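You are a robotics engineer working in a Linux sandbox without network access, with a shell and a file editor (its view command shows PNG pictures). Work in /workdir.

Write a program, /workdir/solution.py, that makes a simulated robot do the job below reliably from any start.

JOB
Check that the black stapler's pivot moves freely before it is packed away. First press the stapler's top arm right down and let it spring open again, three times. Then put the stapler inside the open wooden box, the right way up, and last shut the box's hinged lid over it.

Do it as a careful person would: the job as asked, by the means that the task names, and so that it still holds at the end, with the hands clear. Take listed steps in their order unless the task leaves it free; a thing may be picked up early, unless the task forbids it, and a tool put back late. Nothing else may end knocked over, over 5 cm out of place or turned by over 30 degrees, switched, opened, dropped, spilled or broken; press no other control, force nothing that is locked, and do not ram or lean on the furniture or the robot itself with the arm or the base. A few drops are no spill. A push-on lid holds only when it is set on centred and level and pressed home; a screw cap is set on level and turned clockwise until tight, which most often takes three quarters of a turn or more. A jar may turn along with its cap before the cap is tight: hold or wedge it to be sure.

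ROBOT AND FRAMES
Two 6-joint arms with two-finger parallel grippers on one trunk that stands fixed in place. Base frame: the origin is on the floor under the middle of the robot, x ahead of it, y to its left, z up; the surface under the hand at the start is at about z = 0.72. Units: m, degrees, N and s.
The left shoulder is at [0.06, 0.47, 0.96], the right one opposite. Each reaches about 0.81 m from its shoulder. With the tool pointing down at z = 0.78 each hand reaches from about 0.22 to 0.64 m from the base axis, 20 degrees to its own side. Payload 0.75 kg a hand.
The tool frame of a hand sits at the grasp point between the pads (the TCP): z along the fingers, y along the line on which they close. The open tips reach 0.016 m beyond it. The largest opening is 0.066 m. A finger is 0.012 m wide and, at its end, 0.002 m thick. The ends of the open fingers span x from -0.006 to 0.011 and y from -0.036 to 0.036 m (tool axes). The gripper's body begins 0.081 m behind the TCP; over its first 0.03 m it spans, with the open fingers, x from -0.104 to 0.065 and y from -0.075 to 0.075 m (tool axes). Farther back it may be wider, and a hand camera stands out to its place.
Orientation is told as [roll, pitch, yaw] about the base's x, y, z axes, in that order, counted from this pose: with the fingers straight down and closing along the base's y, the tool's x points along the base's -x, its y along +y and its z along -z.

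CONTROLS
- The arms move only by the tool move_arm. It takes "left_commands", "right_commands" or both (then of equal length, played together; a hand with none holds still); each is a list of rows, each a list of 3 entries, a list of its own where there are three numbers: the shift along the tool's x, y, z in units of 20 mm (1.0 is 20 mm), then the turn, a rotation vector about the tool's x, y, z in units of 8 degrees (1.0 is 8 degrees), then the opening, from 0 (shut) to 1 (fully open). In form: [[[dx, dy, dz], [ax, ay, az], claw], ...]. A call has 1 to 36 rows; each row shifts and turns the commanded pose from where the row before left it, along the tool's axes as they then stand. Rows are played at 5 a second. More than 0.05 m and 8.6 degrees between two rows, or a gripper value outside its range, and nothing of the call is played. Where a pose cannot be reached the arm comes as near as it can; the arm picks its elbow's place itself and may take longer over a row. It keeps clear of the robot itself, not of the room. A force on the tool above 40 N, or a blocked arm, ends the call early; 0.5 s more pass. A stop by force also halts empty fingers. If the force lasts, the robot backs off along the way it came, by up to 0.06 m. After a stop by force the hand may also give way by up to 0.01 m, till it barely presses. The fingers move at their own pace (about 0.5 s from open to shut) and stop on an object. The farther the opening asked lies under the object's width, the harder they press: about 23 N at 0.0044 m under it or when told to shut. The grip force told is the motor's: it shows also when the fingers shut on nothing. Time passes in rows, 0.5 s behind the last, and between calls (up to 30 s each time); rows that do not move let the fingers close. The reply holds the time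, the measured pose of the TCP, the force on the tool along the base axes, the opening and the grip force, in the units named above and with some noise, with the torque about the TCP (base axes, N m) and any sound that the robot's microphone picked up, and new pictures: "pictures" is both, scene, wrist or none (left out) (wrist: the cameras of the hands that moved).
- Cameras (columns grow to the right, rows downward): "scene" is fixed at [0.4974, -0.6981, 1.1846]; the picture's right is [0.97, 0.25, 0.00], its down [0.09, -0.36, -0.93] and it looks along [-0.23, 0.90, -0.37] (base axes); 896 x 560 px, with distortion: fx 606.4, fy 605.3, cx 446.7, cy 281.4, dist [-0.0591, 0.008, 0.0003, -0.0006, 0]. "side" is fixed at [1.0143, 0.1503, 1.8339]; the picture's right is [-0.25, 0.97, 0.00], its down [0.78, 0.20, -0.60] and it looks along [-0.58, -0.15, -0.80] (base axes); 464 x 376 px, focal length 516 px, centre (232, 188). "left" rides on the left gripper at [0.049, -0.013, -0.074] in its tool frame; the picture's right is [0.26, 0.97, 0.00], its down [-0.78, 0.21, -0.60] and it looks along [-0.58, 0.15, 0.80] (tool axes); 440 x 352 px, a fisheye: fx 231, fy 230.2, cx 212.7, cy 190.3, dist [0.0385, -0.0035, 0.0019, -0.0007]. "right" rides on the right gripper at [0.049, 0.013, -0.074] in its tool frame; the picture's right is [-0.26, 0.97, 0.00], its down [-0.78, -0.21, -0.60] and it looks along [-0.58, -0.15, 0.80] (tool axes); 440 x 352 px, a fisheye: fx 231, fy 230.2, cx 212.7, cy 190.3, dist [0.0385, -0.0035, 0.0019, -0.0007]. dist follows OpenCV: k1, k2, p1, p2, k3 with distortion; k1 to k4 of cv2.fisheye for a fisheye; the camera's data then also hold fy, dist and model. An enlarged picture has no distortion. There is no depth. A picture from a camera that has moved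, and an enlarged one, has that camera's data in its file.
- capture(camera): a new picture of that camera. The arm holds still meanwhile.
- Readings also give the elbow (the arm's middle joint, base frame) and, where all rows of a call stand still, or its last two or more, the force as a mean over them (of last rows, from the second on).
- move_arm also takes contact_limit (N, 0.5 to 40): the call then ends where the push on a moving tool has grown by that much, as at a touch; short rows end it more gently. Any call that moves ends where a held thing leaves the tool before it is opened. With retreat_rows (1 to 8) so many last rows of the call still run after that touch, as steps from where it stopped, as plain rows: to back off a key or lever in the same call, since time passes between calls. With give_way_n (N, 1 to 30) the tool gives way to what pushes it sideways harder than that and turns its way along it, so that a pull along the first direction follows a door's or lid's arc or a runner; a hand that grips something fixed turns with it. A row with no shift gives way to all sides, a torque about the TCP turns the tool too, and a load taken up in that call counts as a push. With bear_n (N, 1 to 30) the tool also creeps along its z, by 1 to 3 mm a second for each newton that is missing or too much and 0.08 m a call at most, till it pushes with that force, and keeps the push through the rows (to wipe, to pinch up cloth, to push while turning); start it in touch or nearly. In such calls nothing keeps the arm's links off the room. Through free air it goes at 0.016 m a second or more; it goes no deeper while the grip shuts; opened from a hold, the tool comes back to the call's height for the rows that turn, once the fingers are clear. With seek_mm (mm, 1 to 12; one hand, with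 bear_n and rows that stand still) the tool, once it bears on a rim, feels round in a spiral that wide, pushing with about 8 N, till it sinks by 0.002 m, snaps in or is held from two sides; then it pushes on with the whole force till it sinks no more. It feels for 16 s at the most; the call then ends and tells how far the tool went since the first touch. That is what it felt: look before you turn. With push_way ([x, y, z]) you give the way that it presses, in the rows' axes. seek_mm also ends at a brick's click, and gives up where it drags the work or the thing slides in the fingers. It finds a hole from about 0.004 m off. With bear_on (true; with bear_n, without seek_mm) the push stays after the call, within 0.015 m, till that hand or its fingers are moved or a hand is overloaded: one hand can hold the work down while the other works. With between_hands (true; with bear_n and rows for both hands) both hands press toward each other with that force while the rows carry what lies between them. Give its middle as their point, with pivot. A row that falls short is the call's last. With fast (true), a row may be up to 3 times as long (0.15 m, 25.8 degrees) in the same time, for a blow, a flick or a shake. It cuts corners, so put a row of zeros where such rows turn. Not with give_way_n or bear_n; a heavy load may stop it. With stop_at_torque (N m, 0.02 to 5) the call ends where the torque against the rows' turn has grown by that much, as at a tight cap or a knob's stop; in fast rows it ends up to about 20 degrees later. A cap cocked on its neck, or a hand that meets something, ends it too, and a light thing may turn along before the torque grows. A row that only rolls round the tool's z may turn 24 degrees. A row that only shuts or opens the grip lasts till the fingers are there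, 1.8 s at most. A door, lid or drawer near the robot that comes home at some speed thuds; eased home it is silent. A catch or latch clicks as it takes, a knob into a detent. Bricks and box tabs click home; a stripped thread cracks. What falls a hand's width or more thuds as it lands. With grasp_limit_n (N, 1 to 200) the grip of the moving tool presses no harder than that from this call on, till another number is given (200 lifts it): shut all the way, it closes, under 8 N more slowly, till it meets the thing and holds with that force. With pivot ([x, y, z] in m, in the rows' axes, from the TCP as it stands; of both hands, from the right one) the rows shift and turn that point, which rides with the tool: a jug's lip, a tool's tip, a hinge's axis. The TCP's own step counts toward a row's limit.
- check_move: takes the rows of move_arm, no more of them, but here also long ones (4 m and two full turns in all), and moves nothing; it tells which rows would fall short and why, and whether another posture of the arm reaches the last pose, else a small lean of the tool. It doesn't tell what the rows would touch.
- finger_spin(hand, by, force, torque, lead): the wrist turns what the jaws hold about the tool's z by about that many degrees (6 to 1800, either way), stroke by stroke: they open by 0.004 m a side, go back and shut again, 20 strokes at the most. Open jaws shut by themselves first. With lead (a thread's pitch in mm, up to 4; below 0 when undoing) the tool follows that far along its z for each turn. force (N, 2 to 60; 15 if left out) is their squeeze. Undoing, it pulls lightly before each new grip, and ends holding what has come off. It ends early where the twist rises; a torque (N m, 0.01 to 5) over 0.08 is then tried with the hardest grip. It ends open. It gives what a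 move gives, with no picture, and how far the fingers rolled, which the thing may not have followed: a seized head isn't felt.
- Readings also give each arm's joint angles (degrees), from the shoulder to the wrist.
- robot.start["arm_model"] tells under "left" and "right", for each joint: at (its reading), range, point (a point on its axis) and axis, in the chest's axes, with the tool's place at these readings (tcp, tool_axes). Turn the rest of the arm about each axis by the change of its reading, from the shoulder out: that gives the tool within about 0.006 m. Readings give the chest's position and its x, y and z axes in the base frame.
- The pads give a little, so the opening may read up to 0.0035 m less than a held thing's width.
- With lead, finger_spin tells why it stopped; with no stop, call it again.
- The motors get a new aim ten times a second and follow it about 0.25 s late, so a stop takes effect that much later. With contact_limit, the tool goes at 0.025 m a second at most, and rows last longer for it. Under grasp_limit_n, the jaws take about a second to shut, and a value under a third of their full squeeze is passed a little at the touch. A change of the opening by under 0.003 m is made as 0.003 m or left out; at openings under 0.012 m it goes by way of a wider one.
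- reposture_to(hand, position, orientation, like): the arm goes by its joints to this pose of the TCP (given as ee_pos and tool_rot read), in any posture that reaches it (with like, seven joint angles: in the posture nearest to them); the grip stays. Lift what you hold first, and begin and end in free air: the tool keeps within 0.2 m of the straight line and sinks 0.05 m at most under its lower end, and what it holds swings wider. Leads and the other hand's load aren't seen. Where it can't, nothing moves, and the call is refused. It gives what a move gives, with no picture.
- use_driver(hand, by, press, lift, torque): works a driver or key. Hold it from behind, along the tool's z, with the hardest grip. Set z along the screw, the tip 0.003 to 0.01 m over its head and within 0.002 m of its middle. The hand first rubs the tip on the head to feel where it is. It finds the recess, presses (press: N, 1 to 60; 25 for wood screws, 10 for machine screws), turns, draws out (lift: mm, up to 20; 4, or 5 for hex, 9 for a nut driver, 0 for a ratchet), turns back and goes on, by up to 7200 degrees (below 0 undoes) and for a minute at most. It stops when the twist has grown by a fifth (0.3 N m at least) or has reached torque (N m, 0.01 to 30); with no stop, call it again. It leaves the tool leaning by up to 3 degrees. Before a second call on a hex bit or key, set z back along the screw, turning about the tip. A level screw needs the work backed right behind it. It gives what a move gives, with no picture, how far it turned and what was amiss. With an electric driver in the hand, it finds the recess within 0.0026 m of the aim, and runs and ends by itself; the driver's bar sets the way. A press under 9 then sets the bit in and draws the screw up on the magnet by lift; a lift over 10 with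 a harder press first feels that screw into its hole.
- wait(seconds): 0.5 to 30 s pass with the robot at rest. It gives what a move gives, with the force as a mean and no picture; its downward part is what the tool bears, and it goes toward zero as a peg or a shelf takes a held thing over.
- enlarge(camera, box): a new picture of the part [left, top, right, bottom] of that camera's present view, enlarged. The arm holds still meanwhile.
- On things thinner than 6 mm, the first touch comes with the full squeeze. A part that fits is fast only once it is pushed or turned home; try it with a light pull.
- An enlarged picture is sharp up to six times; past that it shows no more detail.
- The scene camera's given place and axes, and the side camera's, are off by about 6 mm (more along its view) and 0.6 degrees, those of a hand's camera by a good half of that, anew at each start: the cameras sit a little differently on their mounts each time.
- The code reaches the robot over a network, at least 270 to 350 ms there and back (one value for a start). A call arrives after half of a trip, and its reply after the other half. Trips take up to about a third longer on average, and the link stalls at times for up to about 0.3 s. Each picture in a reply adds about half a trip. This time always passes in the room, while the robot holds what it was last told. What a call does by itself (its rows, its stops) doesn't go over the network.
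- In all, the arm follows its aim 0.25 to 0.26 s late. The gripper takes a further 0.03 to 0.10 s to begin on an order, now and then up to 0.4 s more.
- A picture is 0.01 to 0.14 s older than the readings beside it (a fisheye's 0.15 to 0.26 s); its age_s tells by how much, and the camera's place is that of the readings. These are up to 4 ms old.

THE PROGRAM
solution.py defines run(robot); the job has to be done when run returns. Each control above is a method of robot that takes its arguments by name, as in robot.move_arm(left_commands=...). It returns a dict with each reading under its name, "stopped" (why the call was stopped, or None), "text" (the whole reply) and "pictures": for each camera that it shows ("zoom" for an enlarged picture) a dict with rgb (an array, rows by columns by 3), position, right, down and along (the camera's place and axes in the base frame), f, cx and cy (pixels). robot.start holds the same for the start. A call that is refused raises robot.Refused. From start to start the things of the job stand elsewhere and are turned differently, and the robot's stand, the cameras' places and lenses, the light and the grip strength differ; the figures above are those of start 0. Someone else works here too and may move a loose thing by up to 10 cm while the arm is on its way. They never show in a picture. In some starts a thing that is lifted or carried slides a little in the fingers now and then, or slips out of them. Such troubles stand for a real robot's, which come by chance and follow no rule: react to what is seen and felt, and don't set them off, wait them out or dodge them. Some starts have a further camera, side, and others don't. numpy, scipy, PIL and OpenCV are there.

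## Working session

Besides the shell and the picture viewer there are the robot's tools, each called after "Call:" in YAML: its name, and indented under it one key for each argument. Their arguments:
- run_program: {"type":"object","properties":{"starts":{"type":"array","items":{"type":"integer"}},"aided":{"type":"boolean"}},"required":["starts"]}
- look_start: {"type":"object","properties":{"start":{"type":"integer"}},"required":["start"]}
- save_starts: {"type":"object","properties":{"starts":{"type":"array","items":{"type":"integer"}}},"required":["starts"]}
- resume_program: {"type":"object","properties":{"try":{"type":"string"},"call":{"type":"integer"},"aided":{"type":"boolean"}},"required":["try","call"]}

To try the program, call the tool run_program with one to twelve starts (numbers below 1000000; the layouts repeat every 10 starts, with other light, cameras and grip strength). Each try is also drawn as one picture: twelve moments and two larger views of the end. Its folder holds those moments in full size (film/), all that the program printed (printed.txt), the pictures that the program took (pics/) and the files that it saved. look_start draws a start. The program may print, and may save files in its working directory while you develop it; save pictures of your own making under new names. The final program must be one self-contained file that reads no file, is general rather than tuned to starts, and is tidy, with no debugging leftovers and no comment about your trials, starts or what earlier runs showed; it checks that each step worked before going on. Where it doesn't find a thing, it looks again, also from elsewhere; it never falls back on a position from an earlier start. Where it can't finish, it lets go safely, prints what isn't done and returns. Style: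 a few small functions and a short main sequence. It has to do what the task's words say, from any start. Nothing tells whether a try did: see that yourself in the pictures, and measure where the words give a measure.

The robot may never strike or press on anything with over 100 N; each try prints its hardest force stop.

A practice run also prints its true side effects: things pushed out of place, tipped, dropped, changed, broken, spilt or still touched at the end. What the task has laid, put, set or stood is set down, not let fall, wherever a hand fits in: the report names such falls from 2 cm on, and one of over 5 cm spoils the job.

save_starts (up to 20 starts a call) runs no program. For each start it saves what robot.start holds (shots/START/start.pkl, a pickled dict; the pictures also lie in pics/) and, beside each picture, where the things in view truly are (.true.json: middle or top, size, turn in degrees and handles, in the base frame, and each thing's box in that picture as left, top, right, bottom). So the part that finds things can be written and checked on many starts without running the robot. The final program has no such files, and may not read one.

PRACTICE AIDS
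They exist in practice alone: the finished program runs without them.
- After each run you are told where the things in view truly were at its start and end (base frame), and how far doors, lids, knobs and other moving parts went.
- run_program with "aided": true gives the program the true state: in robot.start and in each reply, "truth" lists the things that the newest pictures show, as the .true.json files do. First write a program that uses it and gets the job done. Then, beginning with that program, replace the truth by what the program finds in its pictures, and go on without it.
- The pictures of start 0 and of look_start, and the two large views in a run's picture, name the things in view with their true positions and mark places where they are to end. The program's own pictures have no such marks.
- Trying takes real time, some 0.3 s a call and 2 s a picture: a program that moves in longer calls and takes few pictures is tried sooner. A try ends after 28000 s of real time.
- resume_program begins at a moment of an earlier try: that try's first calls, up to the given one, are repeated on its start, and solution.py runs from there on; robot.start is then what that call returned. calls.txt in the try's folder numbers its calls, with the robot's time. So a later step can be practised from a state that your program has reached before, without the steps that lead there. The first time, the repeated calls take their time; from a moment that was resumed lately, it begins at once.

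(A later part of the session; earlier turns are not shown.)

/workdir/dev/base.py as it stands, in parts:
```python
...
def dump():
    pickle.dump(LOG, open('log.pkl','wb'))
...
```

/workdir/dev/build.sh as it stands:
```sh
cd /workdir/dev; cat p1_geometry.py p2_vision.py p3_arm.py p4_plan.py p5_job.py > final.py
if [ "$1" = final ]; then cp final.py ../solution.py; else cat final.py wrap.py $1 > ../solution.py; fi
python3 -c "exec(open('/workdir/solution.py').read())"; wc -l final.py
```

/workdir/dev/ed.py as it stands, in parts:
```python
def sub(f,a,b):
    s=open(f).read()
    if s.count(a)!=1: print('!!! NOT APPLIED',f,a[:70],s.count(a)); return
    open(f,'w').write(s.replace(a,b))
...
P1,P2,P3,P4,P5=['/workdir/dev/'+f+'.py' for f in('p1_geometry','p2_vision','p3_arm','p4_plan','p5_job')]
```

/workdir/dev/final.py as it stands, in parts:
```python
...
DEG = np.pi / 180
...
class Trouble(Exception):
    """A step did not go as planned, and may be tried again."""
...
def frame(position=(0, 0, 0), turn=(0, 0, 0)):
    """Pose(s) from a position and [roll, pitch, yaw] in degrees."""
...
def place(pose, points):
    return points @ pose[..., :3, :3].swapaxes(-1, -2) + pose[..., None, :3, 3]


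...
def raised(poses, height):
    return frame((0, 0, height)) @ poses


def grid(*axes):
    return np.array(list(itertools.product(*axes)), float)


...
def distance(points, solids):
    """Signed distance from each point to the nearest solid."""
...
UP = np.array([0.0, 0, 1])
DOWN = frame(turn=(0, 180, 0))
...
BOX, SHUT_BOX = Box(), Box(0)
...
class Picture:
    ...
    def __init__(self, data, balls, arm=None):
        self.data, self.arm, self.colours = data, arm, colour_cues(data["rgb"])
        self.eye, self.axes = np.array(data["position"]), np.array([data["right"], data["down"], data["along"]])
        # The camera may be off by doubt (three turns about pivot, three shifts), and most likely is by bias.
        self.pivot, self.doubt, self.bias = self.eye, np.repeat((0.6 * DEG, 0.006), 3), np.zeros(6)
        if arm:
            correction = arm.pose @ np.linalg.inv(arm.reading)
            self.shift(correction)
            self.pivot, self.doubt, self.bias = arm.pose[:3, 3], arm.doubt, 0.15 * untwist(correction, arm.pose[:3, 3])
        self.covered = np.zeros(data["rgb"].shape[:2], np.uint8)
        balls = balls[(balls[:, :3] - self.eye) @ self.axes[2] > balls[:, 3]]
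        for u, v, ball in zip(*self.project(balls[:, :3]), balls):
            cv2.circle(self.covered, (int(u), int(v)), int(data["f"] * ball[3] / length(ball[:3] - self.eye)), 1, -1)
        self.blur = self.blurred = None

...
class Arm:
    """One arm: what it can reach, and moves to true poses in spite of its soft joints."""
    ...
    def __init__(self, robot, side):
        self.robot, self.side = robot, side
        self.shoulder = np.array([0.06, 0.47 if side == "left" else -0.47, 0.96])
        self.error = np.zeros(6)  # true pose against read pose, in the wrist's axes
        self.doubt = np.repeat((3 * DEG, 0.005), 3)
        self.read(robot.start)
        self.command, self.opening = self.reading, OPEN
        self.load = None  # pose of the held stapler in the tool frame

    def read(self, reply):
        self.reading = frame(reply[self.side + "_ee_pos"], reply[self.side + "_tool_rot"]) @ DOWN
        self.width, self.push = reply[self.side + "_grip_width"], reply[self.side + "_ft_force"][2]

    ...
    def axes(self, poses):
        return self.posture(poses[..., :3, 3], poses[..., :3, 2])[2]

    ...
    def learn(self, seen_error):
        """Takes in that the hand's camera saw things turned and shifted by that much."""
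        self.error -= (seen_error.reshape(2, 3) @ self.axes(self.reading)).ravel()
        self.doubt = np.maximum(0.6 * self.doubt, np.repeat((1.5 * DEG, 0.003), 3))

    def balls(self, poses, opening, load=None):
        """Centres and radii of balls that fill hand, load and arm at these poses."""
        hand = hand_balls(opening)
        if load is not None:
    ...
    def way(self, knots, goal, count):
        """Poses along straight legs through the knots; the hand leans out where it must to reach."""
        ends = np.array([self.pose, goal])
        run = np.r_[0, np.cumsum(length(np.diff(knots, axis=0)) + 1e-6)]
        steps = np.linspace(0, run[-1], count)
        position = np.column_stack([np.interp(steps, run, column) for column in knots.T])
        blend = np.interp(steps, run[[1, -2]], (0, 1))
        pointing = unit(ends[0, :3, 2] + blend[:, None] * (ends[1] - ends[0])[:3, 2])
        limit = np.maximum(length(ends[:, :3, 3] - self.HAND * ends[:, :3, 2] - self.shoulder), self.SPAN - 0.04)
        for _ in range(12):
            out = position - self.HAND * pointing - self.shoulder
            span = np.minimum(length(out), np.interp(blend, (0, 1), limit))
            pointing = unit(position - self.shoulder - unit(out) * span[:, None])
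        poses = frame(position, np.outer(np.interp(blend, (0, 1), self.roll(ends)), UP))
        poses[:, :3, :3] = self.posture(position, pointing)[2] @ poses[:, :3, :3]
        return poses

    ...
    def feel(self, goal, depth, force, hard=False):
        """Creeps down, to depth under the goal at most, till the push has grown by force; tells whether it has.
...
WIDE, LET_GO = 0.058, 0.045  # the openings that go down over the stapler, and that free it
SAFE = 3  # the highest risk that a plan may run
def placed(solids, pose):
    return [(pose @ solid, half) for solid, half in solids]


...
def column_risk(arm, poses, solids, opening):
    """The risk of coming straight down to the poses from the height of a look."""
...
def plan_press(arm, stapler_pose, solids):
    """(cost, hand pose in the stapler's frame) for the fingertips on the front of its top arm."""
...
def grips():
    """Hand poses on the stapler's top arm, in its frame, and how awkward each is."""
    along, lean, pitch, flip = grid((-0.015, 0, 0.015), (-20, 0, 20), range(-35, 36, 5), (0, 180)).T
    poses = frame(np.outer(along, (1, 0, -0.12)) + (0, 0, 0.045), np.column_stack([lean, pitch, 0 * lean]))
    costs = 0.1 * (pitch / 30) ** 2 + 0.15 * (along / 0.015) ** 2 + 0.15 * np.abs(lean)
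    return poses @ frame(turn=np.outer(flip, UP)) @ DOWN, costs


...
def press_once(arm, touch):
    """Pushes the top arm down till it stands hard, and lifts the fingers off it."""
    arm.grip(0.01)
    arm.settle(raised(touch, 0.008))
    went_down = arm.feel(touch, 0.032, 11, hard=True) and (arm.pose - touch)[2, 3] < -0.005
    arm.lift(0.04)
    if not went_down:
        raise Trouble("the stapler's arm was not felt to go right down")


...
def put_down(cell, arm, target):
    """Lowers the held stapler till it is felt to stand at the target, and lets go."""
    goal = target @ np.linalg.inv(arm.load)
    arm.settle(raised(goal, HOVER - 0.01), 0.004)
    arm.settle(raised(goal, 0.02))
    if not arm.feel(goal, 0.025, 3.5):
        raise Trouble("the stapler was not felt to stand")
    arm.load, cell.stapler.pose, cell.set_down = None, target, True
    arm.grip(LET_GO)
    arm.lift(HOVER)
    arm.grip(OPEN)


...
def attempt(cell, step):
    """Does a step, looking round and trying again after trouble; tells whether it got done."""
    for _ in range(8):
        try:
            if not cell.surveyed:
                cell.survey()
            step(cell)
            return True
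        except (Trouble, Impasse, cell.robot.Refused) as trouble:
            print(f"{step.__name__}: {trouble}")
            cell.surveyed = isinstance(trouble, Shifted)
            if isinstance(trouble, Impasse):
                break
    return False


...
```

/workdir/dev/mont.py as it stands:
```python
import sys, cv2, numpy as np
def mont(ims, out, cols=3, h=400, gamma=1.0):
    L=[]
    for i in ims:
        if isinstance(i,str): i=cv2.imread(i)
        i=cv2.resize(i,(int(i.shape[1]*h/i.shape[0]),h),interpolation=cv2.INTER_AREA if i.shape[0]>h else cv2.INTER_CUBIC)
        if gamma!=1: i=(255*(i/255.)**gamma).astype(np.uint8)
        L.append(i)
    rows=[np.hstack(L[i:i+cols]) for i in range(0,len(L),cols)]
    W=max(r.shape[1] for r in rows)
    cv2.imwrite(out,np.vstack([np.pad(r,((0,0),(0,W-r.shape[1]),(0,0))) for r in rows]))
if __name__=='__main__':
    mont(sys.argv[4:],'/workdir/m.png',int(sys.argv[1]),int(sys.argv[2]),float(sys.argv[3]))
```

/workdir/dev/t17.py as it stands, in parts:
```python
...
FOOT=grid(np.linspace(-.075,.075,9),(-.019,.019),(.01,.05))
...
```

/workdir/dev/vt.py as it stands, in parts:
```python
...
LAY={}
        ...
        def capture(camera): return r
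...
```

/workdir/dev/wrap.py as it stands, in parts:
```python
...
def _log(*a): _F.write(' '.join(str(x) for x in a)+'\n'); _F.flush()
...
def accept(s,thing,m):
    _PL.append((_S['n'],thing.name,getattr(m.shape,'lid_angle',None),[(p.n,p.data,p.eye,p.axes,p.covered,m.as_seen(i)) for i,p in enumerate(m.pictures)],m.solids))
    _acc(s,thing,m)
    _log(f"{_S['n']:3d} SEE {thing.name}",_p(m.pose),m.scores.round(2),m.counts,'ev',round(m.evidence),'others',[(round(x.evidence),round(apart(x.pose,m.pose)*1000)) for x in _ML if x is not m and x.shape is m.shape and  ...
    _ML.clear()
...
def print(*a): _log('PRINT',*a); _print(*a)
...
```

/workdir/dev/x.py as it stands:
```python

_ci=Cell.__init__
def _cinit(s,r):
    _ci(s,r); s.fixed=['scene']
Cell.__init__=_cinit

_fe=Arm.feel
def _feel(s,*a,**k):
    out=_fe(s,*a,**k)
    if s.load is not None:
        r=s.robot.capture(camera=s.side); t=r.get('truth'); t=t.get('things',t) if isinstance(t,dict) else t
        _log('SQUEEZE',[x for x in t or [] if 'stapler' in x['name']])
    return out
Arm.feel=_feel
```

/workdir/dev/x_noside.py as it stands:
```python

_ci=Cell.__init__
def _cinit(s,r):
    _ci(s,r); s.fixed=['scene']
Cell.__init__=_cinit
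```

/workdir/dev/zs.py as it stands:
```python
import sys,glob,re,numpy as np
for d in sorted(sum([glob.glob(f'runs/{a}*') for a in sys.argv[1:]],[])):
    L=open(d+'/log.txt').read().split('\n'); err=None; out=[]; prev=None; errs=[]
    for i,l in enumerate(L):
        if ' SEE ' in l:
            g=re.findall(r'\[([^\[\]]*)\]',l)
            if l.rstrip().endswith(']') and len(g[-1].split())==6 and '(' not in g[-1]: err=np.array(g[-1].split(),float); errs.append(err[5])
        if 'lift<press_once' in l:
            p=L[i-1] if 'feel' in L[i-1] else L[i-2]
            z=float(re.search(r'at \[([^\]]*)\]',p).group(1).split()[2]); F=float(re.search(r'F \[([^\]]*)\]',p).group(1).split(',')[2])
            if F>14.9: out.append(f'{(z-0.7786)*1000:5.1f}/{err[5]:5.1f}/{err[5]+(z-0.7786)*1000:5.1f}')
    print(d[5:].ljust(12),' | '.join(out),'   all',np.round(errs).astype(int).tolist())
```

```bash
cd /workdir; sed -i "s#^    L=open#    if not __import__('os').path.exists(d+'/log.txt'): continue\n    L=open#" dev/zs.py; python3 dev/zs.py 010 011 012 013 014
```

```text
010_start11      all [2, 4, 5, 6, 8, 7, 7, 3, -1, 1, -7]
010_start12      all [10, 12, 12, 12, 18, 16, 17, 17, 12, 6, 7, 8]
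010_start13      all [10, 11, 13, 13, 17, 14, 14, 10, 12, 11, 8]
010_start14      all [12, 13, 13, 13, 12, 12, 5, 5, 6, 8, 3]
010_start15      all [-4, -3, -3, -3, -3, -3, 0, 0, 1, 1, 2]
010_start7       all [7, 7, 7, 7, 9, 8, 8, 8, 12, 10, 7]
010_start8       all [5, 7, 8, 7, 7, 8, 7]
010_start9       all [8, 8, 8, 8, 7, 4, 4, 2, 8, 7, 4]
012_start17    3.1/  0.2/  3.3 |   2.0/ -4.2/ -2.2 |   4.8/ -5.2/ -0.4    all [3, 0, 2, -3, -4, -5, -5, -5, -4, -2, -4, -4, -5, -5, -3, -3, -4]
012_start2    -2.2/  6.7/  4.5 |  -2.1/  7.9/  5.8 |  -2.3/  8.0/  5.7    all [6, 7, 8, 8, 9, 8, 9, 11, 11, 10, 11, 10, 10, 10, 17, 17, 3, 4, 9]
012_start20  -10.4/ 10.0/ -0.4 |  -9.1/  9.2/  0.1    all [8, 8, 11, 10, 10, 9, 10, 9, 10, 4, 2, 2, 2, 8, 6, 6, 4]
013_start16   -7.9/  7.8/ -0.1 |  -8.2/  8.0/ -0.2 |  -9.1/  8.7/ -0.4    all [14, 12, 8, 8, 8, 8, 10, 9, 10, 9, 8, 5, 5, 5, -4, -5, -7, -5, -5, -3, 1, -1, -4]
013_start18   -0.8/  2.5/  1.7 |  -1.1/  2.7/  1.6 |  -0.7/  2.7/  2.0    all [6, 2, 5, 3, 5, 3, 4, 2, 0, -1, 0, 0, 3, 6, 6, 1]
013_start19    1.9/ -0.4/  1.5 |   2.6/ -0.6/  2.0 |   2.2/ -0.6/  1.6    all [2, 0, 0, -1, 0, -1, 0, 3, 2, -2, -3, -4, -4, 2, 1, -3]
013_start21   -1.7/  5.5/  3.8 |  -2.6/  6.3/  3.7 |  -3.1/  7.5/  4.4    all [4, 6, 6, 6, 8, 8, 9, 9, 9, 6, 6, 6, 6, 5, 6, 0]
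013_start22   -1.2/  4.8/  3.6 |  -1.2/  5.8/  4.6 |  -2.1/  6.1/  4.0    all [0, 6, 5, 5, 6, 7, 6, 7, 9, 9, 8, 7, 7, 4, 4, -2, 2]
013_start8    -6.0/  6.6/  0.6 |  -6.2/  6.9/  0.7 |  -6.4/  6.8/  0.4    all [7, 7, 8, 7, 8, 7, 7, 8, 7, 7, 7, 7, 7, 11, 10, 6]
014_start23   -0.4/  4.3/  3.9 |  -1.1/  4.6/  3.5 |  -1.0/  4.8/  3.8    all [4, 4, 4, 5, 5, 5, 5, 5, 5, 3, 3, 2, -1, -1, 0]
014_start24   -5.2/  8.3/  3.1 |  -4.5/  7.4/  2.9 |  -1.8/  4.4/  2.6    all [9, 4, 6, 12, 8, 11, 7, 9, 4, 6, 4, 4, 2, 3, 3, 1, 1, 2, -2]
014_start25  -15.4/ 15.6/  0.2    all [5, 10, 8, 18, 16, 18, 15, 10, 20, 17, 12, 22, 19, 14]
014_start26   -1.6/  2.6/  1.0 |  -2.9/  3.3/  0.4 |  -3.2/  3.2/  0.0    all [5, 3, 4, 3, 4, 3, 4, 2, -1, -4, -4, -4, -4, 1, 1, -1]
014_start27    1.3/  4.6/  5.9 |  -8.7/ 10.0/  1.3 |  -9.2/ 10.2/  1.0 |  -9.7/ 10.7/  1.0    all [5, 5, 8, 10, 10, 9, 10, 10, 11, 10, 5, 3, 2, 2, 2, 2, 8, 7, 0]
014_start28   -5.4/  7.0/  1.6 |  -3.0/  4.7/  1.7 |  -2.7/  4.1/  1.4    all [10, 7, 9, 5, 8, 4, 7, 8, 5, 0, 1, 1, 1, 7, 7, 0]
```

```bash
cd /workdir; cat dev/ed.py; python3 - <<'E'
exec(open('dev/ed.py').read())
sub(P3,"""        self.error = np.zeros(6)  # true pose against read pose, in the wrist's axes
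""","""        self.error = np.zeros(6)  # true pose against read pose, in the wrist's axes
        self.eye_lift = 0  # how much higher than stated the hand's camera seems to sit
""")
sub(P3,'''        """Takes in that the hand's camera saw things turned and shifted by that much."""
        self.error -= (seen_error.reshape(2, 3) @ self.axes(self.reading)).ravel()
''','''        """Takes in that the hand's camera saw things turned and shifted by that much.

        The readings tell the hand's height better than a picture does, so that part is laid to the camera.
        """
        self.error -= (np.r_[seen_error[:5], 0].reshape(2, 3) @ self.axes(self.reading)).ravel()
        self.eye_lift -= seen_error[5]
''')
sub(P2,"correction = arm.pose @ np.linalg.inv(arm.reading)","correction = raised(arm.pose, arm.eye_lift) @ np.linalg.inv(arm.reading)")
sub(P5,"went_down = arm.feel(touch, 0.032, 11, hard=True) and (arm.pose - touch)[2, 3] < -0.005","went_down = arm.feel(touch, 0.034, 11, hard=True) and (arm.pose - touch)[2, 3] < -0.007")
sub(P5,'''    """Lowers the held stapler till it is felt to stand at the target, and lets go."""''','''    """Lowers the held stapler till it stands at the target, without squeezing it shut, and lets go."""''')
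sub(P5,'''    if not arm.feel(goal, 0.025, 3.5):
        raise Trouble("the stapler was not felt to stand")
''','''    arm.feel(goal, 0.002, 3.5)
''')
sub(P5,"for _ in range(8):\n        try:","for _ in range(12):\n        try:")
E
sed -i 's/\*\[(p.arm.error\*np.repeat((1\/DEG,1000),3)).round(1) for p in m.pictures if p.arm\])/*[(np.r_[p.arm.error,p.arm.eye_lift]*np.r_[[1\/DEG]*3,[1000]*4]).round(1) for p in m.pictures if p.arm])/' dev/wrap.py
cat > dev/x_squeeze.py <<'E'

_gr=Arm.grip
def _grip(s,op):
    if op==LET_GO and s.opening==0:
        r=s.robot.capture(camera=s.side); t=r.get('truth'); t=t.get('things',t) if isinstance(t,dict) else t
        _log('SQUEEZE',[(x.get('now'),x.get('tilt'),x.get('foot_top_z')) for x in t or [] if 'stapler' in x['name']])
    _gr(s,op)
Arm.grip=_grip
E
cat dev/x_noside.py dev/x_squeeze.py > dev/x.py; sh dev/build.sh x.py
```

```text
def sub(f,a,b):
    s=open(f).read()
    if s.count(a)!=1: print('!!! NOT APPLIED',f,a[:70],s.count(a)); return
    open(f,'w').write(s.replace(a,b))
def between(f,a,b,new):
    s=open(f).read()
    if a not in s: print('!!! NOT APPLIED',f,a); return
    i=s.index(a); j=s.index(b,i) if b else len(s); open(f,'w').write(s[:i]+new+s[j:])
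P1,P2,P3,P4,P5=['/workdir/dev/'+f+'.py' for f in('p1_geometry','p2_vision','p3_arm','p4_plan','p5_job')]
1098 final.py
```

Call:
run_program:
  starts: [25,27,29,30,31,32]
  aided: true

```text
start 25: the program ran to its end; ended at 191 s after 128 calls; force stops 0; side effects: none; picture: runs/015_start25/film.png
truly, at the start (base frame, m): stapler arm middle [0.316, 0.185, 0.761], turned to -0.0 degrees (shut 0.0, open 9.0); stapler middle [0.317, 0.186, 0.736], turned -137.0 degrees; block box top [0.482, -0.061, 0.726], turned -117.0 degrees; block box lid middle [0.524, 0.021, 0.858], turned to 104.0 degrees (shut 0.0, open 104.0); block box middle [0.482, -0.061, 0.754], turned -117.0 degrees; eraser middle [0.441, 0.229, 0.726], turned -135.0 degrees
truly, at the end (base frame, m): stapler arm middle [0.482, -0.057, 0.767], turned to -0.0 degrees (shut 0.0, open 9.0); stapler middle [0.48, -0.057, 0.742], turned -19.0 degrees; block box top [0.482, -0.059, 0.726], turned -118.0 degrees; block box lid middle [0.481, -0.061, 0.792], turned to -0.0 degrees (shut 0.0, open 104.0); eraser middle [0.441, 0.229, 0.726], turned -135.0 degrees
truly, parts that move: stapler arm turns from 0 (shut) to 9 (open) degrees: -0 at the start, -0 to 9 on the way, -0 at the end; block box lid turns from 0 (shut) to 104 (open) degrees: 104 at the start, -0 to 104 on the way, -0 at the end

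start 27: the program ran to its end; ended at 213 s after 146 calls; force stops 0; side effects: none; picture: runs/015_start27/film.png
truly, at the start (base frame, m): stapler arm middle [0.367, 0.123, 0.761], turned to -0.0 degrees (shut 0.0, open 9.0); stapler middle [0.368, 0.124, 0.736], turned -148.0 degrees; block box top [0.438, -0.034, 0.726], turned -139.0 degrees; block box lid middle [0.507, 0.027, 0.858], turned to 104.0 degrees (shut 0.0, open 104.0); eraser middle [0.363, 0.293, 0.726], turned -135.0 degrees; block box middle [0.438, -0.034, 0.754], turned -139.0 degrees; USB cable connector middle [0.452, -0.301, 0.723], turned -135.0 degrees; USB cable connector middle [0.528, -0.293, 0.723], turned 45.0 degrees; USB cable middle [0.53, -0.304, 0.722]
truly, at the end (base frame, m): stapler arm middle [0.439, -0.026, 0.767], turned to -0.0 degrees (shut 0.0, open 9.0); stapler middle [0.438, -0.025, 0.742], turned -47.0 degrees; block box lid middle [0.437, -0.034, 0.792], turned to -0.0 degrees (shut 0.0, open 104.0); eraser middle [0.363, 0.293, 0.726], turned -135.0 degrees; USB cable connector middle [0.452, -0.301, 0.723], turned -135.0 degrees; USB cable connector middle [0.528, -0.293, 0.723], turned 45.0 degrees; USB cable middle [0.53, -0.304, 0.722]; block box middle [0.439, -0.033, 0.754], turned -139.0 degrees
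truly, parts that move: stapler arm turns from 0 (shut) to 9 (open) degrees: -0 at the start, -0 to 9 on the way, -0 at the end; block box lid turns from 0 (shut) to 104 (open) degrees: 104 at the start, -0 to 104 on the way, -0 at the end
test_pivot: the stapler is not where it was

start 29: the program ran to its end; ended at 186 s after 137 calls; force stops 0; side effects: none; picture: runs/015_start29/film.png
truly, at the start (base frame, m): stapler arm middle [0.328, 0.13, 0.761], turned to -0.0 degrees (shut 0.0, open 9.0); stapler middle [0.327, 0.13, 0.736], turned -2.0 degrees; block box top [0.467, -0.015, 0.726], turned -116.0 degrees; block box lid middle [0.508, 0.067, 0.858], turned to 104.0 degrees (shut 0.0, open 104.0); block box middle [0.467, -0.015, 0.754], turned -116.0 degrees; eraser middle [0.453, 0.312, 0.726], turned -135.0 degrees; USB cable connector middle [0.523, -0.301, 0.723], turned -135.0 degrees; USB cable connector middle [0.598, -0.293, 0.723], turned 45.0 degrees; USB cable middle [0.601, -0.304, 0.722]
truly, at the end (base frame, m): stapler arm middle [0.475, -0.015, 0.767], turned to -0.0 degrees (shut 0.0, open 9.0); stapler middle [0.474, -0.015, 0.742], turned -19.0 degrees; block box top [0.467, -0.015, 0.726], turned -116.0 degrees; block box lid middle [0.467, -0.017, 0.792], turned to -0.0 degrees (shut 0.0, open 104.0); eraser middle [0.453, 0.312, 0.726], turned -135.0 degrees
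truly, parts that move: stapler arm turns from 0 (shut) to 9 (open) degrees: -0 at the start, -0 to 9 on the way, -0 at the end; block box lid turns from 0 (shut) to 104 (open) degrees: 104 at the start, -0 to 104 on the way, -0 at the end
test_pivot: the stapler is not where it was

start 30: the program ran to its end; ended at 244 s after 142 calls; force stops 0; side effects: none; picture: runs/015_start30/film.png
truly, at the start (base frame, m): stapler arm middle [0.323, 0.076, 0.761], turned to -0.0 degrees (shut 0.0, open 9.0); stapler middle [0.322, 0.076, 0.736], turned 26.0 degrees; block box top [0.52, -0.011, 0.726], turned -67.0 degrees; block box lid middle [0.485, 0.073, 0.858], turned to 104.0 degrees (shut 0.0, open 104.0); block box middle [0.52, -0.011, 0.754], turned -67.0 degrees; USB cable connector middle [0.487, -0.336, 0.723], turned -135.0 degrees; USB cable connector middle [0.563, -0.329, 0.723], turned 45.0 degrees; eraser middle [0.432, 0.291, 0.726], turned -135.0 degrees; USB cable middle [0.566, -0.339, 0.722]
truly, at the end (base frame, m): stapler arm middle [0.417, 0.054, 0.761], turned to -0.0 degrees (shut 0.0, open 9.0); stapler middle [0.415, 0.054, 0.736], turned 17.0 degrees; block box lid middle [0.485, 0.073, 0.858], turned to 104.0 degrees (shut 0.0, open 104.0); eraser middle [0.432, 0.291, 0.726], turned -135.0 degrees
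truly, parts that move: stapler arm turns from 0 (shut) to 9 (open) degrees: -0 at the start, -0 to 9 on the way, -0 at the end; block box lid turns from 0 (shut) to 104 (open) degrees: 104 at the start, 104 to 104 on the way, 104 at the end
test_pivot: the stapler's arm was not felt to go right down
pack_stapler: there is no room or reach for it
pack_stapler: there is no room or reach for it
pack_stapler: there is no room or reach for it
pack_stapler: there is no room or reach for it
pack_stapler: there is no room or reach for it
pack_stapler: there is no room or reach for it
pack_stapler: there is no room or reach for it
pack_stapler: there is no room or reach for it
pack_stapler: there is no room or reach for it
pack_stapler: there is no room or reach for it
pack_stapler: there is no room or reach for it
pack_stapler: there is no room or reach for it
Not done: put it in the box; shut the lid

start 31: the program ran to its end; ended at 194 s after 134 calls; force stops 0; side effects: none; picture: runs/015_start31/film.png
truly, at the start (base frame, m): stapler arm middle [0.288, 0.262, 0.761], turned to -0.0 degrees (shut 0.0, open 9.0); stapler middle [0.286, 0.261, 0.736], turned 29.0 degrees; block box top [0.489, 0.098, 0.726], turned 178.0 degrees; block box lid middle [0.581, 0.095, 0.858], turned to 104.0 degrees (shut 0.0, open 104.0); block box middle [0.489, 0.098, 0.754], turned 178.0 degrees; eraser middle [0.352, 0.426, 0.726], turned -135.0 degrees; USB cable connector middle [0.452, -0.301, 0.723], turned -135.0 degrees
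truly, at the end (base frame, m): stapler arm middle [0.489, 0.099, 0.767], turned to -0.0 degrees (shut 0.0, open 9.0); stapler middle [0.489, 0.097, 0.742], turned 89.0 degrees; block box top [0.489, 0.098, 0.726], turned 178.0 degrees; block box lid middle [0.487, 0.098, 0.792], turned to -0.0 degrees (shut 0.0, open 104.0); eraser middle [0.352, 0.426, 0.726], turned -135.0 degrees; USB cable connector middle [0.452, -0.301, 0.723], turned -135.0 degrees; block box middle [0.489, 0.098, 0.754], turned 178.0 degrees; USB cable connector middle [0.528, -0.293, 0.723], turned 45.0 degrees; USB cable middle [0.53, -0.304, 0.722]
truly, parts that move: stapler arm turns from 0 (shut) to 9 (open) degrees: -0 at the start, -0 to 9 on the way, -0 at the end; block box lid turns from 0 (shut) to 104 (open) degrees: 104 at the start, -0 to 104 on the way, -0 at the end
test_pivot: the stapler is not where it was

start 32: the program ran to its end; ended at 188 s after 134 calls; force stops 0; side effects: none; picture: runs/015_start32/film.png
truly, at the start (base frame, m): stapler arm middle [0.274, -0.085, 0.761], turned to -0.0 degrees (shut 0.0, open 9.0); stapler middle [0.275, -0.085, 0.736], turned -166.0 degrees; block box top [0.291, -0.251, 0.726], turned 178.0 degrees; block box lid middle [0.383, -0.254, 0.858], turned to 104.0 degrees (shut 0.0, open 104.0); block box middle [0.291, -0.251, 0.754], turned 178.0 degrees; USB cable connector middle [0.165, -0.58, 0.723], turned 0.0 degrees; USB cable middle [0.16, -0.59, 0.722]; ream of paper middle [0.47, -0.68, 0.746], turned 170.0 degrees
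truly, at the end (base frame, m): stapler arm middle [0.298, -0.236, 0.767], turned to -0.0 degrees (shut 0.0, open 9.0); stapler middle [0.298, -0.235, 0.742], turned -81.0 degrees; block box lid middle [0.29, -0.251, 0.792], turned to -0.0 degrees (shut 0.0, open 104.0); block box middle [0.292, -0.251, 0.754], turned 178.0 degrees
truly, parts that move: stapler arm turns from 0 (shut) to 9 (open) degrees: -0 at the start, -0 to 9 on the way, -0 at the end; block box lid turns from 0 (shut) to 104 (open) degrees: 104 at the start, -0 to 104 on the way, -0 at the end
```

```bash
cd /workdir; grep SQUEEZE runs/015_*/log.txt | cut -c1-200; sed -i 's/len(g\[-1\].split())==6/len(g[-1].split())==7/; s/errs.append(err\[5\])/errs.append(err[6])/' dev/zs.py; python3 dev/zs.py 015; grep SEE runs/015_start30/log.txt | tail -4 | cut -c1-200
```

```text
runs/015_start25/log.txt:SQUEEZE [(2.8, None, None), (None, 6, [0.725, 0.769])]
runs/015_start27/log.txt:SQUEEZE [(-0.0, None, None), (None, 5, [0.729, 0.766])]
runs/015_start29/log.txt:SQUEEZE [(-0.0, None, None), (None, 1, [0.727, 0.762])]
runs/015_start31/log.txt:SQUEEZE [(2.6, None, None), (None, 1, [0.726, 0.759])]
runs/015_start32/log.txt:SQUEEZE [(0.1, None, None), (None, 2, [0.726, 0.761])]
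015_start25   -1.8/ -0.9/ -2.7 |  -0.9/ -1.0/ -1.9 |  -0.8/ -1.1/ -1.9    all [-6, -10, -13, -10, -13, -9, -10, -3, -2, -2, -3, -3, -7, -10, -10, -8]
015_start27   -1.4/  0.8/ -0.6 |  -1.6/  0.8/ -0.8 |  -1.4/  0.8/ -0.6    all [-6, -6, -5, -4, -4, -4, -4, -4, -4, -4, -2, -2, -3, -4, -3, -6, -7, -1]
015_start29   -0.1/ -0.3/ -0.4 |  -0.6/ -0.2/ -0.8 |  -0.4/ -0.2/ -0.6    all [-10, -8, -10, -10, -10, -10, -10, -10, -10, -10, -9, -7, -6, -11, -11, -10, -9, -4]
015_start30   -5.6/ -0.1/ -5.7 |  -6.5/  0.4/ -6.1 |  -4.6/  0.6/ -4.0    all [-9, -6, -4, -1, 1, 1, 1, 0, 1, -4, -3, -3, -4, -4]
015_start31    3.5/ -1.3/  2.2 |   2.8/ -1.2/  1.6 |   2.6/ -1.2/  1.4    all [0, -1, -3, -3, -2, -3, -3, -4, -3, -4, -4, -3, -3, -1, -1, 0, -1, 6]
015_start32    3.5/  0.7/  4.2 |   3.8/  0.8/  4.6 |   3.5/  0.8/  4.3    all [-5, -12, -15, -11, -12, -8, -8, -7, -7, -6, -5, -5, -4, -4, 0, -6]
140 SEE stapler [ 0.4159  0.0536  0.72   -0.     -0.     18.    ] [0.63 0.64] [ 66 101] ev 56 others [(0, 161)] [-0.4 -0.3  2.7  1.8  3.   0.2 -4. ]
142 SEE box [  0.5194  -0.0133   0.72    -0.       0.     -66.6   ] [0.66] [270] ev 98 others []
142 SEE stapler [ 0.4157  0.0545  0.72   -0.     -0.     18.1   ] [0.62] [68] ev 22 others []
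142 SEE stapler [ 0.4157  0.0549  0.72   -0.     -0.     18.1   ] [0.63] [67] ev 22 others [(-1, 141)]
```

View /workdir/runs/015_start30/film.png

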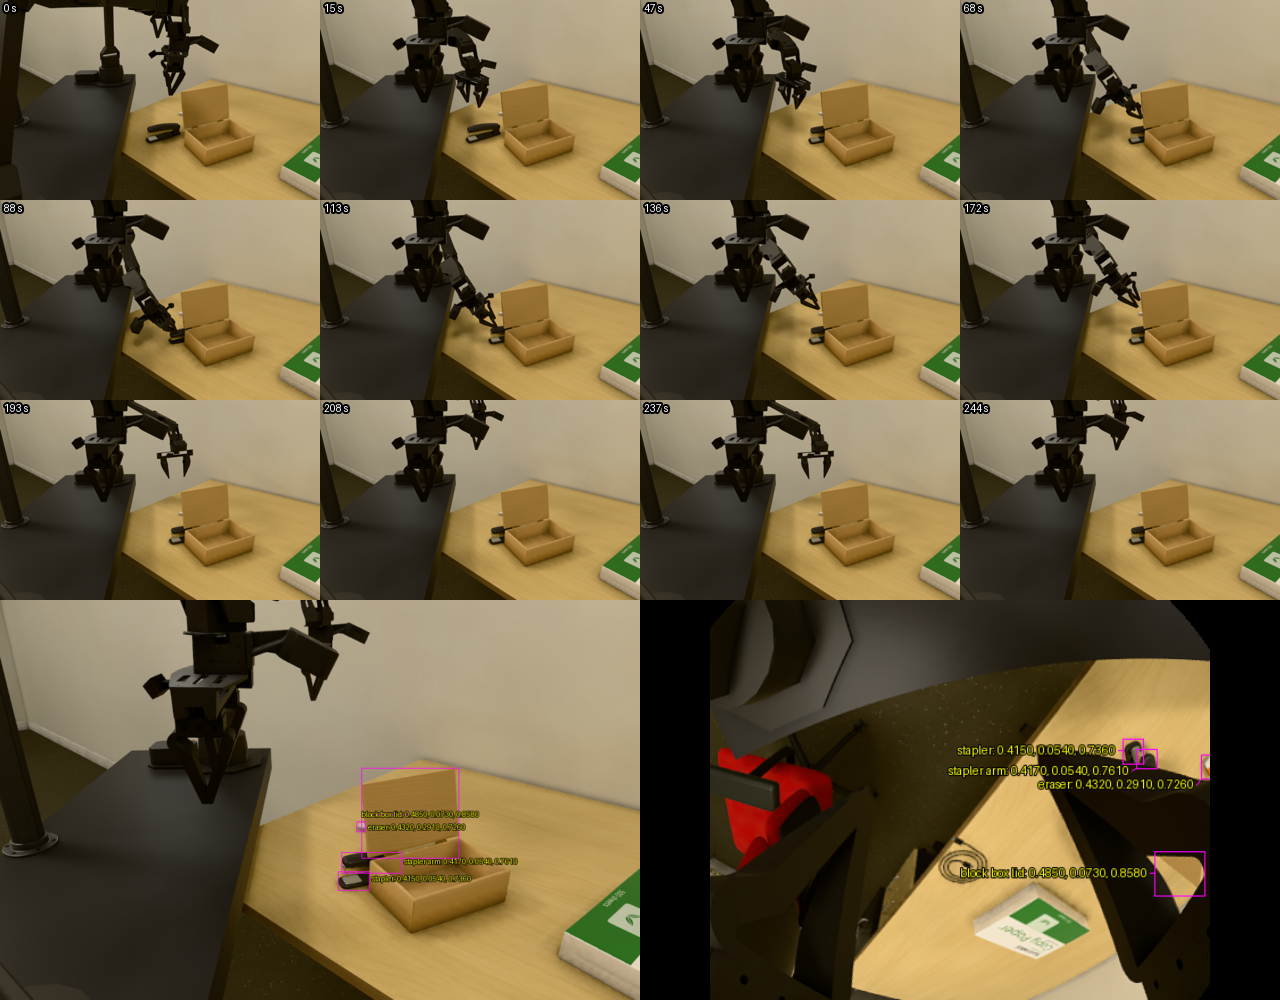

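```bash
cd /workdir; cat dev/t17.py; cat dev/vt.py | head -30
```

```text
exec(open('/workdir/dev/vt.py').read())
class R: start=pickle.load(open('shots/0/start.pkl','rb'))
arms=[Arm(R,s) for s in('left','right')]
def lean(P): return np.round(np.arccos(-P[...,2,2])/DEG)
def span(a,P): return np.round(length(P[...,:3,3]-.2*P[...,:3,2]-a.shoulder),3)
def best(f):
    o=[f(a) for a in arms]; i=int(np.argmin([x[0] for x in o])); return arms[i],*o[i]
def report(S,X,v=True):
    sol=placed(BOX.solids,X); t0=time.time()
    a0,c0,t=best(lambda a:plan_press(a,S,sol)); t1=time.time()
    a,c,g=best(lambda a:plan_pick(a,S,X)); cb,b=plan_berth(a,X,g); t2=time.time()
    al,cl,sw=best(lambda a:plan_lid(a,X))
    if v: print(f'press {a0.side[0]} {c0:.2f}',lean(t),round(np.arctan2(t[1,1],t[0,1])/DEG-90),span(a0,S@t),f'| pick {a.side[0]} {c:.2f} berth {cb:.2f}',g[0,3].round(3),lean(g),span(a,S@g),span(a,X@b@g),f'| lid {al.side[0]} {cl:.2f}  {t1-t0:.1f} {t2-t1:.1f}')
    return c0,c,cb,cl
def moved(T,rng):
    d=rng.uniform(.05,.1); a=rng.uniform(0,2*np.pi)
    return frame((d*np.cos(a),d*np.sin(a),0))@T@frame(turn=(0,0,rng.uniform(-10,10)))
FOOT=grid(np.linspace(-.075,.075,9),(-.019,.019),(.01,.05))
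if __name__=='__main__':
  if sys.argv[1]=='base':
    for s in range(10):
        print(s,end=' '); report(LAY[s,'stapler'],LAY[s,'block box'])
  else:
    rng=np.random.default_rng(int(sys.argv[2])); n=0
    for s in list(range(10))*int(sys.argv[3]):
        while True:
            S,X=LAY[s,'stapler'],LAY[s,'block box']
            if sys.argv[1]=='st': S=moved(S,rng)
            else: X=moved(X,rng)
            gap=distance(place(S,FOOT),placed(BOX.body,X)).min()
            if gap>.01 and place(S,FOOT)[:,0].min()>.17: break
        r=report(S,X,False); n+=1
        if max(r)==np.inf: print(s,np.round(r,1),'gap',round(gap,3),S[:2,3].round(2),X[:2,3].round(2),flush=True)
    print('n',n)
import sys,glob,pickle,json,time; sys.path.insert(0,'/workdir/dev')
for f in ('p1_geometry','p2_vision','p3_arm','p4_plan','p5_job'): exec(open(f'/workdir/dev/{f}.py').read())
from mont import mont
np.set_printoptions(precision=4, suppress=True, linewidth=200)
def tthing(things,name):
    for t in things:
        if t['name']==name and 'centre' in t: return t
def tpose(t): return frame((*t['centre'][:2],t['foot_top_z'][0]),(0,0,t['yaw']))
LAY={}
for s in range(20):
    for f in glob.glob(f'/workdir/shots/{s}/pics/*.true.json'):
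        th=json.load(open(f))['things']
        for n in('stapler','block box'):
            if tthing(th,n): LAY[s%10,n]=tpose(tthing(th,n))
def tool(r,side): return frame(r[side+'_ee_pos'],r[side+'_tool_rot'])@DOWN
def cell_of(r):
    class R:
        start=r
        def capture(camera): return r
    return Cell(R)
def pic(r,cam): return cell_of(r).picture(cam)
def draw(p,shape,pose,solids=(),sc=2,crop=True,im=None,col=(0,255,0)):
    P,N,S=p.profiles(shape,pose,np.array([-.0006,0,.0006]),solids)
    if im is None: im=cv2.resize(p.data['rgb'][...,::-1],None,fx=sc,fy=sc,interpolation=cv2.INTER_CUBIC)
    if not len(P): return im
    u,v=p.project(P); u=(u+.5)*sc-.5; v=(v+.5)*sc-.5
    for a,b,s in zip(u,v,S.max(1)): cv2.circle(im,(int(a*8),int(b*8)),10,col if s>.5 else (0,0,255),-1,cv2.LINE_AA,3)
    if crop:
        c=int(u.mean()),int(v.mean()); h=int(max(np.ptp(u),np.ptp(v))*.62)+10
        im=cv2.getRectSubPix(im,(2*h,2*h),c)
```

```bash
cd /workdir; export OMP_NUM_THREADS=1 OPENBLAS_NUM_THREADS=1; cat > dev/t19.py <<'E'
__name__='x'; exec(open('/workdir/dev/t17.py').read())
def egrips(al,le,pi):
    along, lean, pitch, flip = grid(al,le,pi,(0,180)).T
    poses = frame(np.outer(along, (1, 0, -0.12)) + (0, 0, 0.045), np.column_stack([lean, pitch, 0 * lean]))
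    return poses @ frame(turn=np.outer(flip, UP)) @ DOWN, np.column_stack([along,lean,pitch,flip])
G,I=egrips((-.05,-.03,0,.03,.05),(-30,-15,0,15,30),range(-50,51,10))
g0,_=grips()
rng=np.random.default_rng(1); n=0; bad=[]
for s in list(range(10))*120:
    while True:
        S,X=LAY[s,'stapler'],LAY[s,'block box']
        d=rng.uniform(.04,.1); a=rng.uniform(-np.pi,np.pi)*.6
        S=frame((d*np.cos(a),d*np.sin(a),0))@S@frame(turn=(0,0,rng.uniform(-30,30)))
        gap=distance(place(S,FOOT),placed(BOX.body,X)).min()
        if gap>.005 and place(S,FOOT)[:,0].min()>.17: break
    n+=1; sol=placed(BOX.solids,X)
    if gap>.08: continue
    r=min(column_risk(a,S@g0,sol,WIDE).min() for a in arms)
    if r>SAFE:
        p=min(plan_press(a,S,sol)[0] for a in arms)
        out=[]
        for op in (WIDE,.05):
            R=np.min([column_risk(a,S@G,sol,op) for a in arms],0); out+=[round(R.min(),1),I[R.argmin()]]
        L=np.linalg.inv(X)@S
        print(s,'gap',round(gap,3),'in box',L[:2,3].round(3),round(np.arctan2(L[1,0],L[0,0])/DEG),'pick',round(r,1),'press',round(p,1),*out,flush=True); bad.append((S,X))
print(n,len(bad)); pickle.dump(bad,open('dev/bad.pkl','wb'))
E
timeout 550 python3 dev/t19.py
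```

```text
7 gap 0.012 in box [-0.003 -0.135] 0 pick 3.0 press 1.1 3.0 [  0.05 -30.     0.     0.  ] 3.0 [  0.05 -30.     0.     0.  ]
0 gap 0.007 in box [-0.098 -0.076] 98 pick 3.0 press 1.0 0.5 [ -0.05 -30.   -30.     0.  ] 0.5 [ -0.05 -30.   -30.     0.  ]
2 gap 0.005 in box [-0.071 -0.133] 4 pick 3.8 press 1.3 1.3 [ -0.05   0.   -30.   180.  ] 1.3 [ -0.05   0.   -30.   180.  ]
0 gap 0.038 in box [-0.133 -0.065] 100 pick 3.4 press 1.3 1.9 [ -0.05 -30.   -30.     0.  ] 2.0 [ -0.05 -30.   -30.     0.  ]
0 gap 0.009 in box [-0.127 -0.077] 65 pick 3.1 press 0.7 0.4 [ -0.05 -15.   -10.   180.  ] 0.4 [ -0.05 -15.   -10.   180.  ]
0 gap 0.019 in box [-0.11  -0.083] 88 pick 3.2 press 0.6 0.6 [ -0.05 -15.   -30.   180.  ] 0.6 [ -0.05 -15.   -30.   180.  ]
0 gap 0.02 in box [-0.12  -0.074] 110 pick 3.2 press 1.4 1.8 [ -0.05 -30.   -30.     0.  ] 1.7 [ -0.05 -30.   -30.     0.  ]
7 gap 0.008 in box [-0.079 -0.128] -32 pick 3.6 press 1.7 0.7 [ 0.05 15.   10.    0.  ] 0.5 [ 0.05 15.   10.    0.  ]
2 gap 0.011 in box [-0.028 -0.135] -3 pick 3.1 press 1.2 3.2 [  0. -30.  10. 180.] 2.2 [  0.05  30.    20.   180.  ]
7 gap 0.009 in box [-0.096 -0.124] -20 pick 3.0 press 0.6 0.2 [ -0.05  15.   -30.   180.  ] 0.2 [ -0.05  15.   -30.   180.  ]
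7 gap 0.01 in box [-0.08  -0.131] -6 pick 3.4 press 0.7 0.2 [ -0.05  15.   -30.   180.  ] 0.2 [ -0.05  15.   -30.   180.  ]
7 gap 0.015 in box [-0.085 -0.138] -2 pick 3.2 press 0.5 0.1 [ -0.05  15.   -30.     0.  ] 0.1 [ -0.05  15.   -30.     0.  ]
7 gap 0.008 in box [-0.074 -0.13 ] -12 pick 3.0 press 1.0 0.6 [ -0.05  30.   -30.     0.  ] 0.6 [ -0.05  30.   -30.     0.  ]
9 gap 0.006 in box [-0.102 -0.096] 133 pick 5.4 press 1.3 1.6 [  0.05 -30.    20.     0.  ] 1.4 [  0.05 -30.    10.     0.  ]
7 gap 0.007 in box [-0.013 -0.131] -1 pick 3.3 press 1.4 3.0 [ -0.05 -30.    30.     0.  ] 3.0 [ -0.05 -30.    30.     0.  ]
0 gap 0.014 in box [-0.103 -0.086] 94 pick 3.2 press 0.6 0.6 [ -0.05 -15.   -30.   180.  ] 0.6 [ -0.05 -15.   -30.   180.  ]
0 gap 0.025 in box [-0.123 -0.075] 82 pick 3.1 press 0.9 0.3 [ -0.05 -15.   -30.     0.  ] 0.3 [ -0.05 -15.   -30.     0.  ]
0 gap 0.051 in box [-0.143 -0.062] 95 pick 3.0 press 0.9 1.0 [ -0.05 -30.   -30.     0.  ] 0.8 [ -0.05 -30.   -30.     0.  ]
2 gap 0.006 in box [-0.038 -0.134] 3 pick 3.2 press 1.1 3.1 [-0.03 15.   10.    0.  ] 2.7 [ -0.05  30.    30.   180.  ]
0 gap 0.02 in box [-0.129 -0.069] 73 pick 3.4 press 0.8 0.2 [ -0.05 -15.   -30.     0.  ] 0.2 [ -0.05 -15.   -30.     0.  ]
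9 gap 0.025 in box [-0.117 -0.109] 120 pick 3.3 press 0.5 0.2 [ -0.05   0.   -30.   180.  ] 0.2 [ -0.05   0.   -30.   180.  ]
0 gap 0.025 in box [-0.134 -0.071] 116 pick 3.2 press 1.6 1.7 [  0. -30.  30.   0.] 1.5 [  0. -30.  30.   0.]
0 gap 0.015 in box [-0.109 -0.099] 113 pick 3.2 press 0.5 0.3 [ -0.05 -15.   -30.   180.  ] 0.2 [ -0.05 -15.   -30.   180.  ]
0 gap 0.046 in box [-0.137 -0.083] 98 pick 3.0 press 0.8 0.3 [ -0.05 -15.   -30.     0.  ] 0.3 [ -0.05 -15.   -30.     0.  ]
0 gap 0.03 in box [-0.127 -0.101] 119 pick 3.1 press 0.6 0.3 [ -0.05 -30.   -20.     0.  ] 0.3 [ -0.05 -30.   -20.     0.  ]
0 gap 0.013 in box [-0.106 -0.098] 111 pick 3.1 press 0.5 0.2 [ -0.05 -15.   -30.   180.  ] 0.2 [ -0.05 -15.   -30.   180.  ]
9 gap 0.024 in box [-0.116 -0.108] 117 pick 4.0 press 0.5 0.2 [ -0.05   0.   -30.   180.  ] 0.2 [ -0.05   0.   -30.   180.  ]
0 gap 0.046 in box [-0.14  -0.066] 86 pick 3.0 press 0.8 0.5 [ -0.05 -15.   -30.     0.  ] 0.5 [ -0.05 -15.   -30.   180.  ]
7 gap 0.007 in box [-0.083 -0.125] -22 pick 3.7 press 0.9 0.6 [ -0.05  30.   -30.     0.  ] 0.6 [ -0.05  30.   -30.     0.  ]
9 gap 0.012 in box [-0.105 -0.11 ] 131 pick 3.1 press 0.6 0.5 [ -0.05 -15.   -30.     0.  ] 0.4 [ -0.05 -15.   -30.   180.  ]
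9 gap 0.018 in box [-0.102 -0.118] 125 pick 3.2 press 0.4 0.2 [ -0.05   0.   -30.   180.  ] 0.2 [ -0.05   0.   -30.   180.  ]
0 gap 0.022 in box [-0.126 -0.089] 122 pick 3.0 press 0.9 1.1 [ -0.05 -30.   -30.     0.  ] 1.0 [ -0.05 -30.   -30.     0.  ]
0 gap 0.03 in box [-0.138 -0.072] 115 pick 3.6 press 1.3 1.3 [  0. -30.  30. 180.] 1.3 [  0. -30.  30. 180.]
9 gap 0.021 in box [-0.109 -0.109] 114 pick 3.7 press 0.4 0.1 [ -0.05   0.   -30.   180.  ] 0.1 [ -0.05   0.   -30.   180.  ]
0 gap 0.019 in box [-0.114 -0.097] 118 pick 3.1 press 0.6 0.3 [ -0.05 -30.   -20.     0.  ] 0.3 [ -0.05 -30.   -20.     0.  ]
8 gap 0.007 in box [ 0.038 -0.135] 8 pick 3.2 press 0.8 1.0 [  0.05  15.    30.   180.  ] 1.0 [  0.05  15.    30.   180.  ]
0 gap 0.015 in box [-0.108 -0.085] 106 pick 3.5 press 0.7 0.4 [ -0.05 -30.   -20.     0.  ] 0.4 [ -0.05 -30.   -20.     0.  ]
0 gap 0.037 in box [-0.128 -0.096] 102 pick 3.1 press 0.5 0.2 [ -0.05 -15.   -20.     0.  ] 0.2 [ -0.05 -15.   -20.     0.  ]
9 gap 0.011 in box [-0.11  -0.103] 136 pick 3.1 press 1.0 0.9 [  0.05 -30.    10.     0.  ] 0.9 [  0.05 -30.    10.     0.  ]
1200 39
```

```bash
cd /workdir; export OMP_NUM_THREADS=1 OPENBLAS_NUM_THREADS=1; cat > dev/t20.py <<'E'
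__name__='x'; exec(open('/workdir/dev/t17.py').read())
def egrips(al,le,pi):
    along, lean, pitch, flip = grid(al,le,pi,(0,180)).T
    poses = frame(np.outer(along, (1, 0, -0.12)) + (0, 0, 0.045), np.column_stack([lean, pitch, 0 * lean]))
    return poses @ frame(turn=np.outer(flip, UP)) @ DOWN, np.column_stack([along,lean,pitch,flip])
bad=pickle.load(open('dev/bad.pkl','rb'))
for name,(G,I),op in [('l0',egrips((-.055,.055),(0,),range(-50,51,5)),WIDE),('l15',egrips((-.055,.055),(-15,0,15),range(-35,36,5)),WIDE),('l15 p50',egrips((-.055,.055),(-15,0,15),range(-50,51,5)),WIDE),('l20',egrips((-.055,-.015,0,.015,.055),(-20,0,20),range(-35,36,5)),WIDE),('l20 narrow',egrips((-.055,-.015,0,.015,.055),(-20,0,20),range(-35,36,5)),.05)]:
    print(name.ljust(12),np.array([min(column_risk(a,S@G,placed(BOX.solids,X),op).min() for a in arms) for S,X in bad]).round(1))
E
timeout 550 python3 dev/t20.py
```

```text
l0           [3.3 1.  1.  3.  0.4 0.4 3.6 0.7 3.7 1.1 0.4 0.3 1.2 2.5 3.6 0.4 0.5 1.6 3.2 0.4 0.1 3.8 0.4 0.4 0.5 0.3 0.1 0.5 2.6 0.4 0.1 2.3 3.  0.1 0.7 0.9 0.6 0.1 1.4]
l15          [3.3 0.6 1.  1.7 0.2 0.4 1.7 0.5 3.2 0.1 0.1 0.1 0.3 1.7 3.6 0.3 0.3 1.  3.2 0.2 0.1 3.8 0.2 0.2 0.2 0.1 0.1 0.3 0.6 0.3 0.1 1.  3.1 0.1 0.3 0.5 0.4 0.1 1. ]
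l15 p50      [3.3 0.6 1.  1.7 0.2 0.4 1.7 0.5 3.2 0.1 0.1 0.1 0.3 1.7 3.6 0.3 0.3 0.9 3.2 0.2 0.1 3.8 0.2 0.2 0.2 0.1 0.1 0.3 0.6 0.3 0.1 1.  3.  0.1 0.3 0.5 0.4 0.1 1. ]
l20          [3.  0.8 1.  1.5 0.3 0.4 1.4 0.4 3.1 0.1 0.2 0.1 0.4 1.6 3.3 0.4 0.2 0.9 3.2 0.4 0.1 3.  0.1 0.1 0.1 0.1 0.1 0.2 0.4 0.4 0.1 0.9 2.4 0.1 0.3 0.5 0.3 0.1 0.7]
l20 narrow   [3.  0.8 1.  1.4 0.3 0.4 1.3 0.3 2.5 0.1 0.2 0.1 0.4 1.2 3.3 0.4 0.2 0.7 3.2 0.4 0.1 2.3 0.1 0.1 0.1 0.1 0.1 0.2 0.3 0.3 0.1 0.7 1.9 0.1 0.2 0.5 0.3 0.1 0.7]
```

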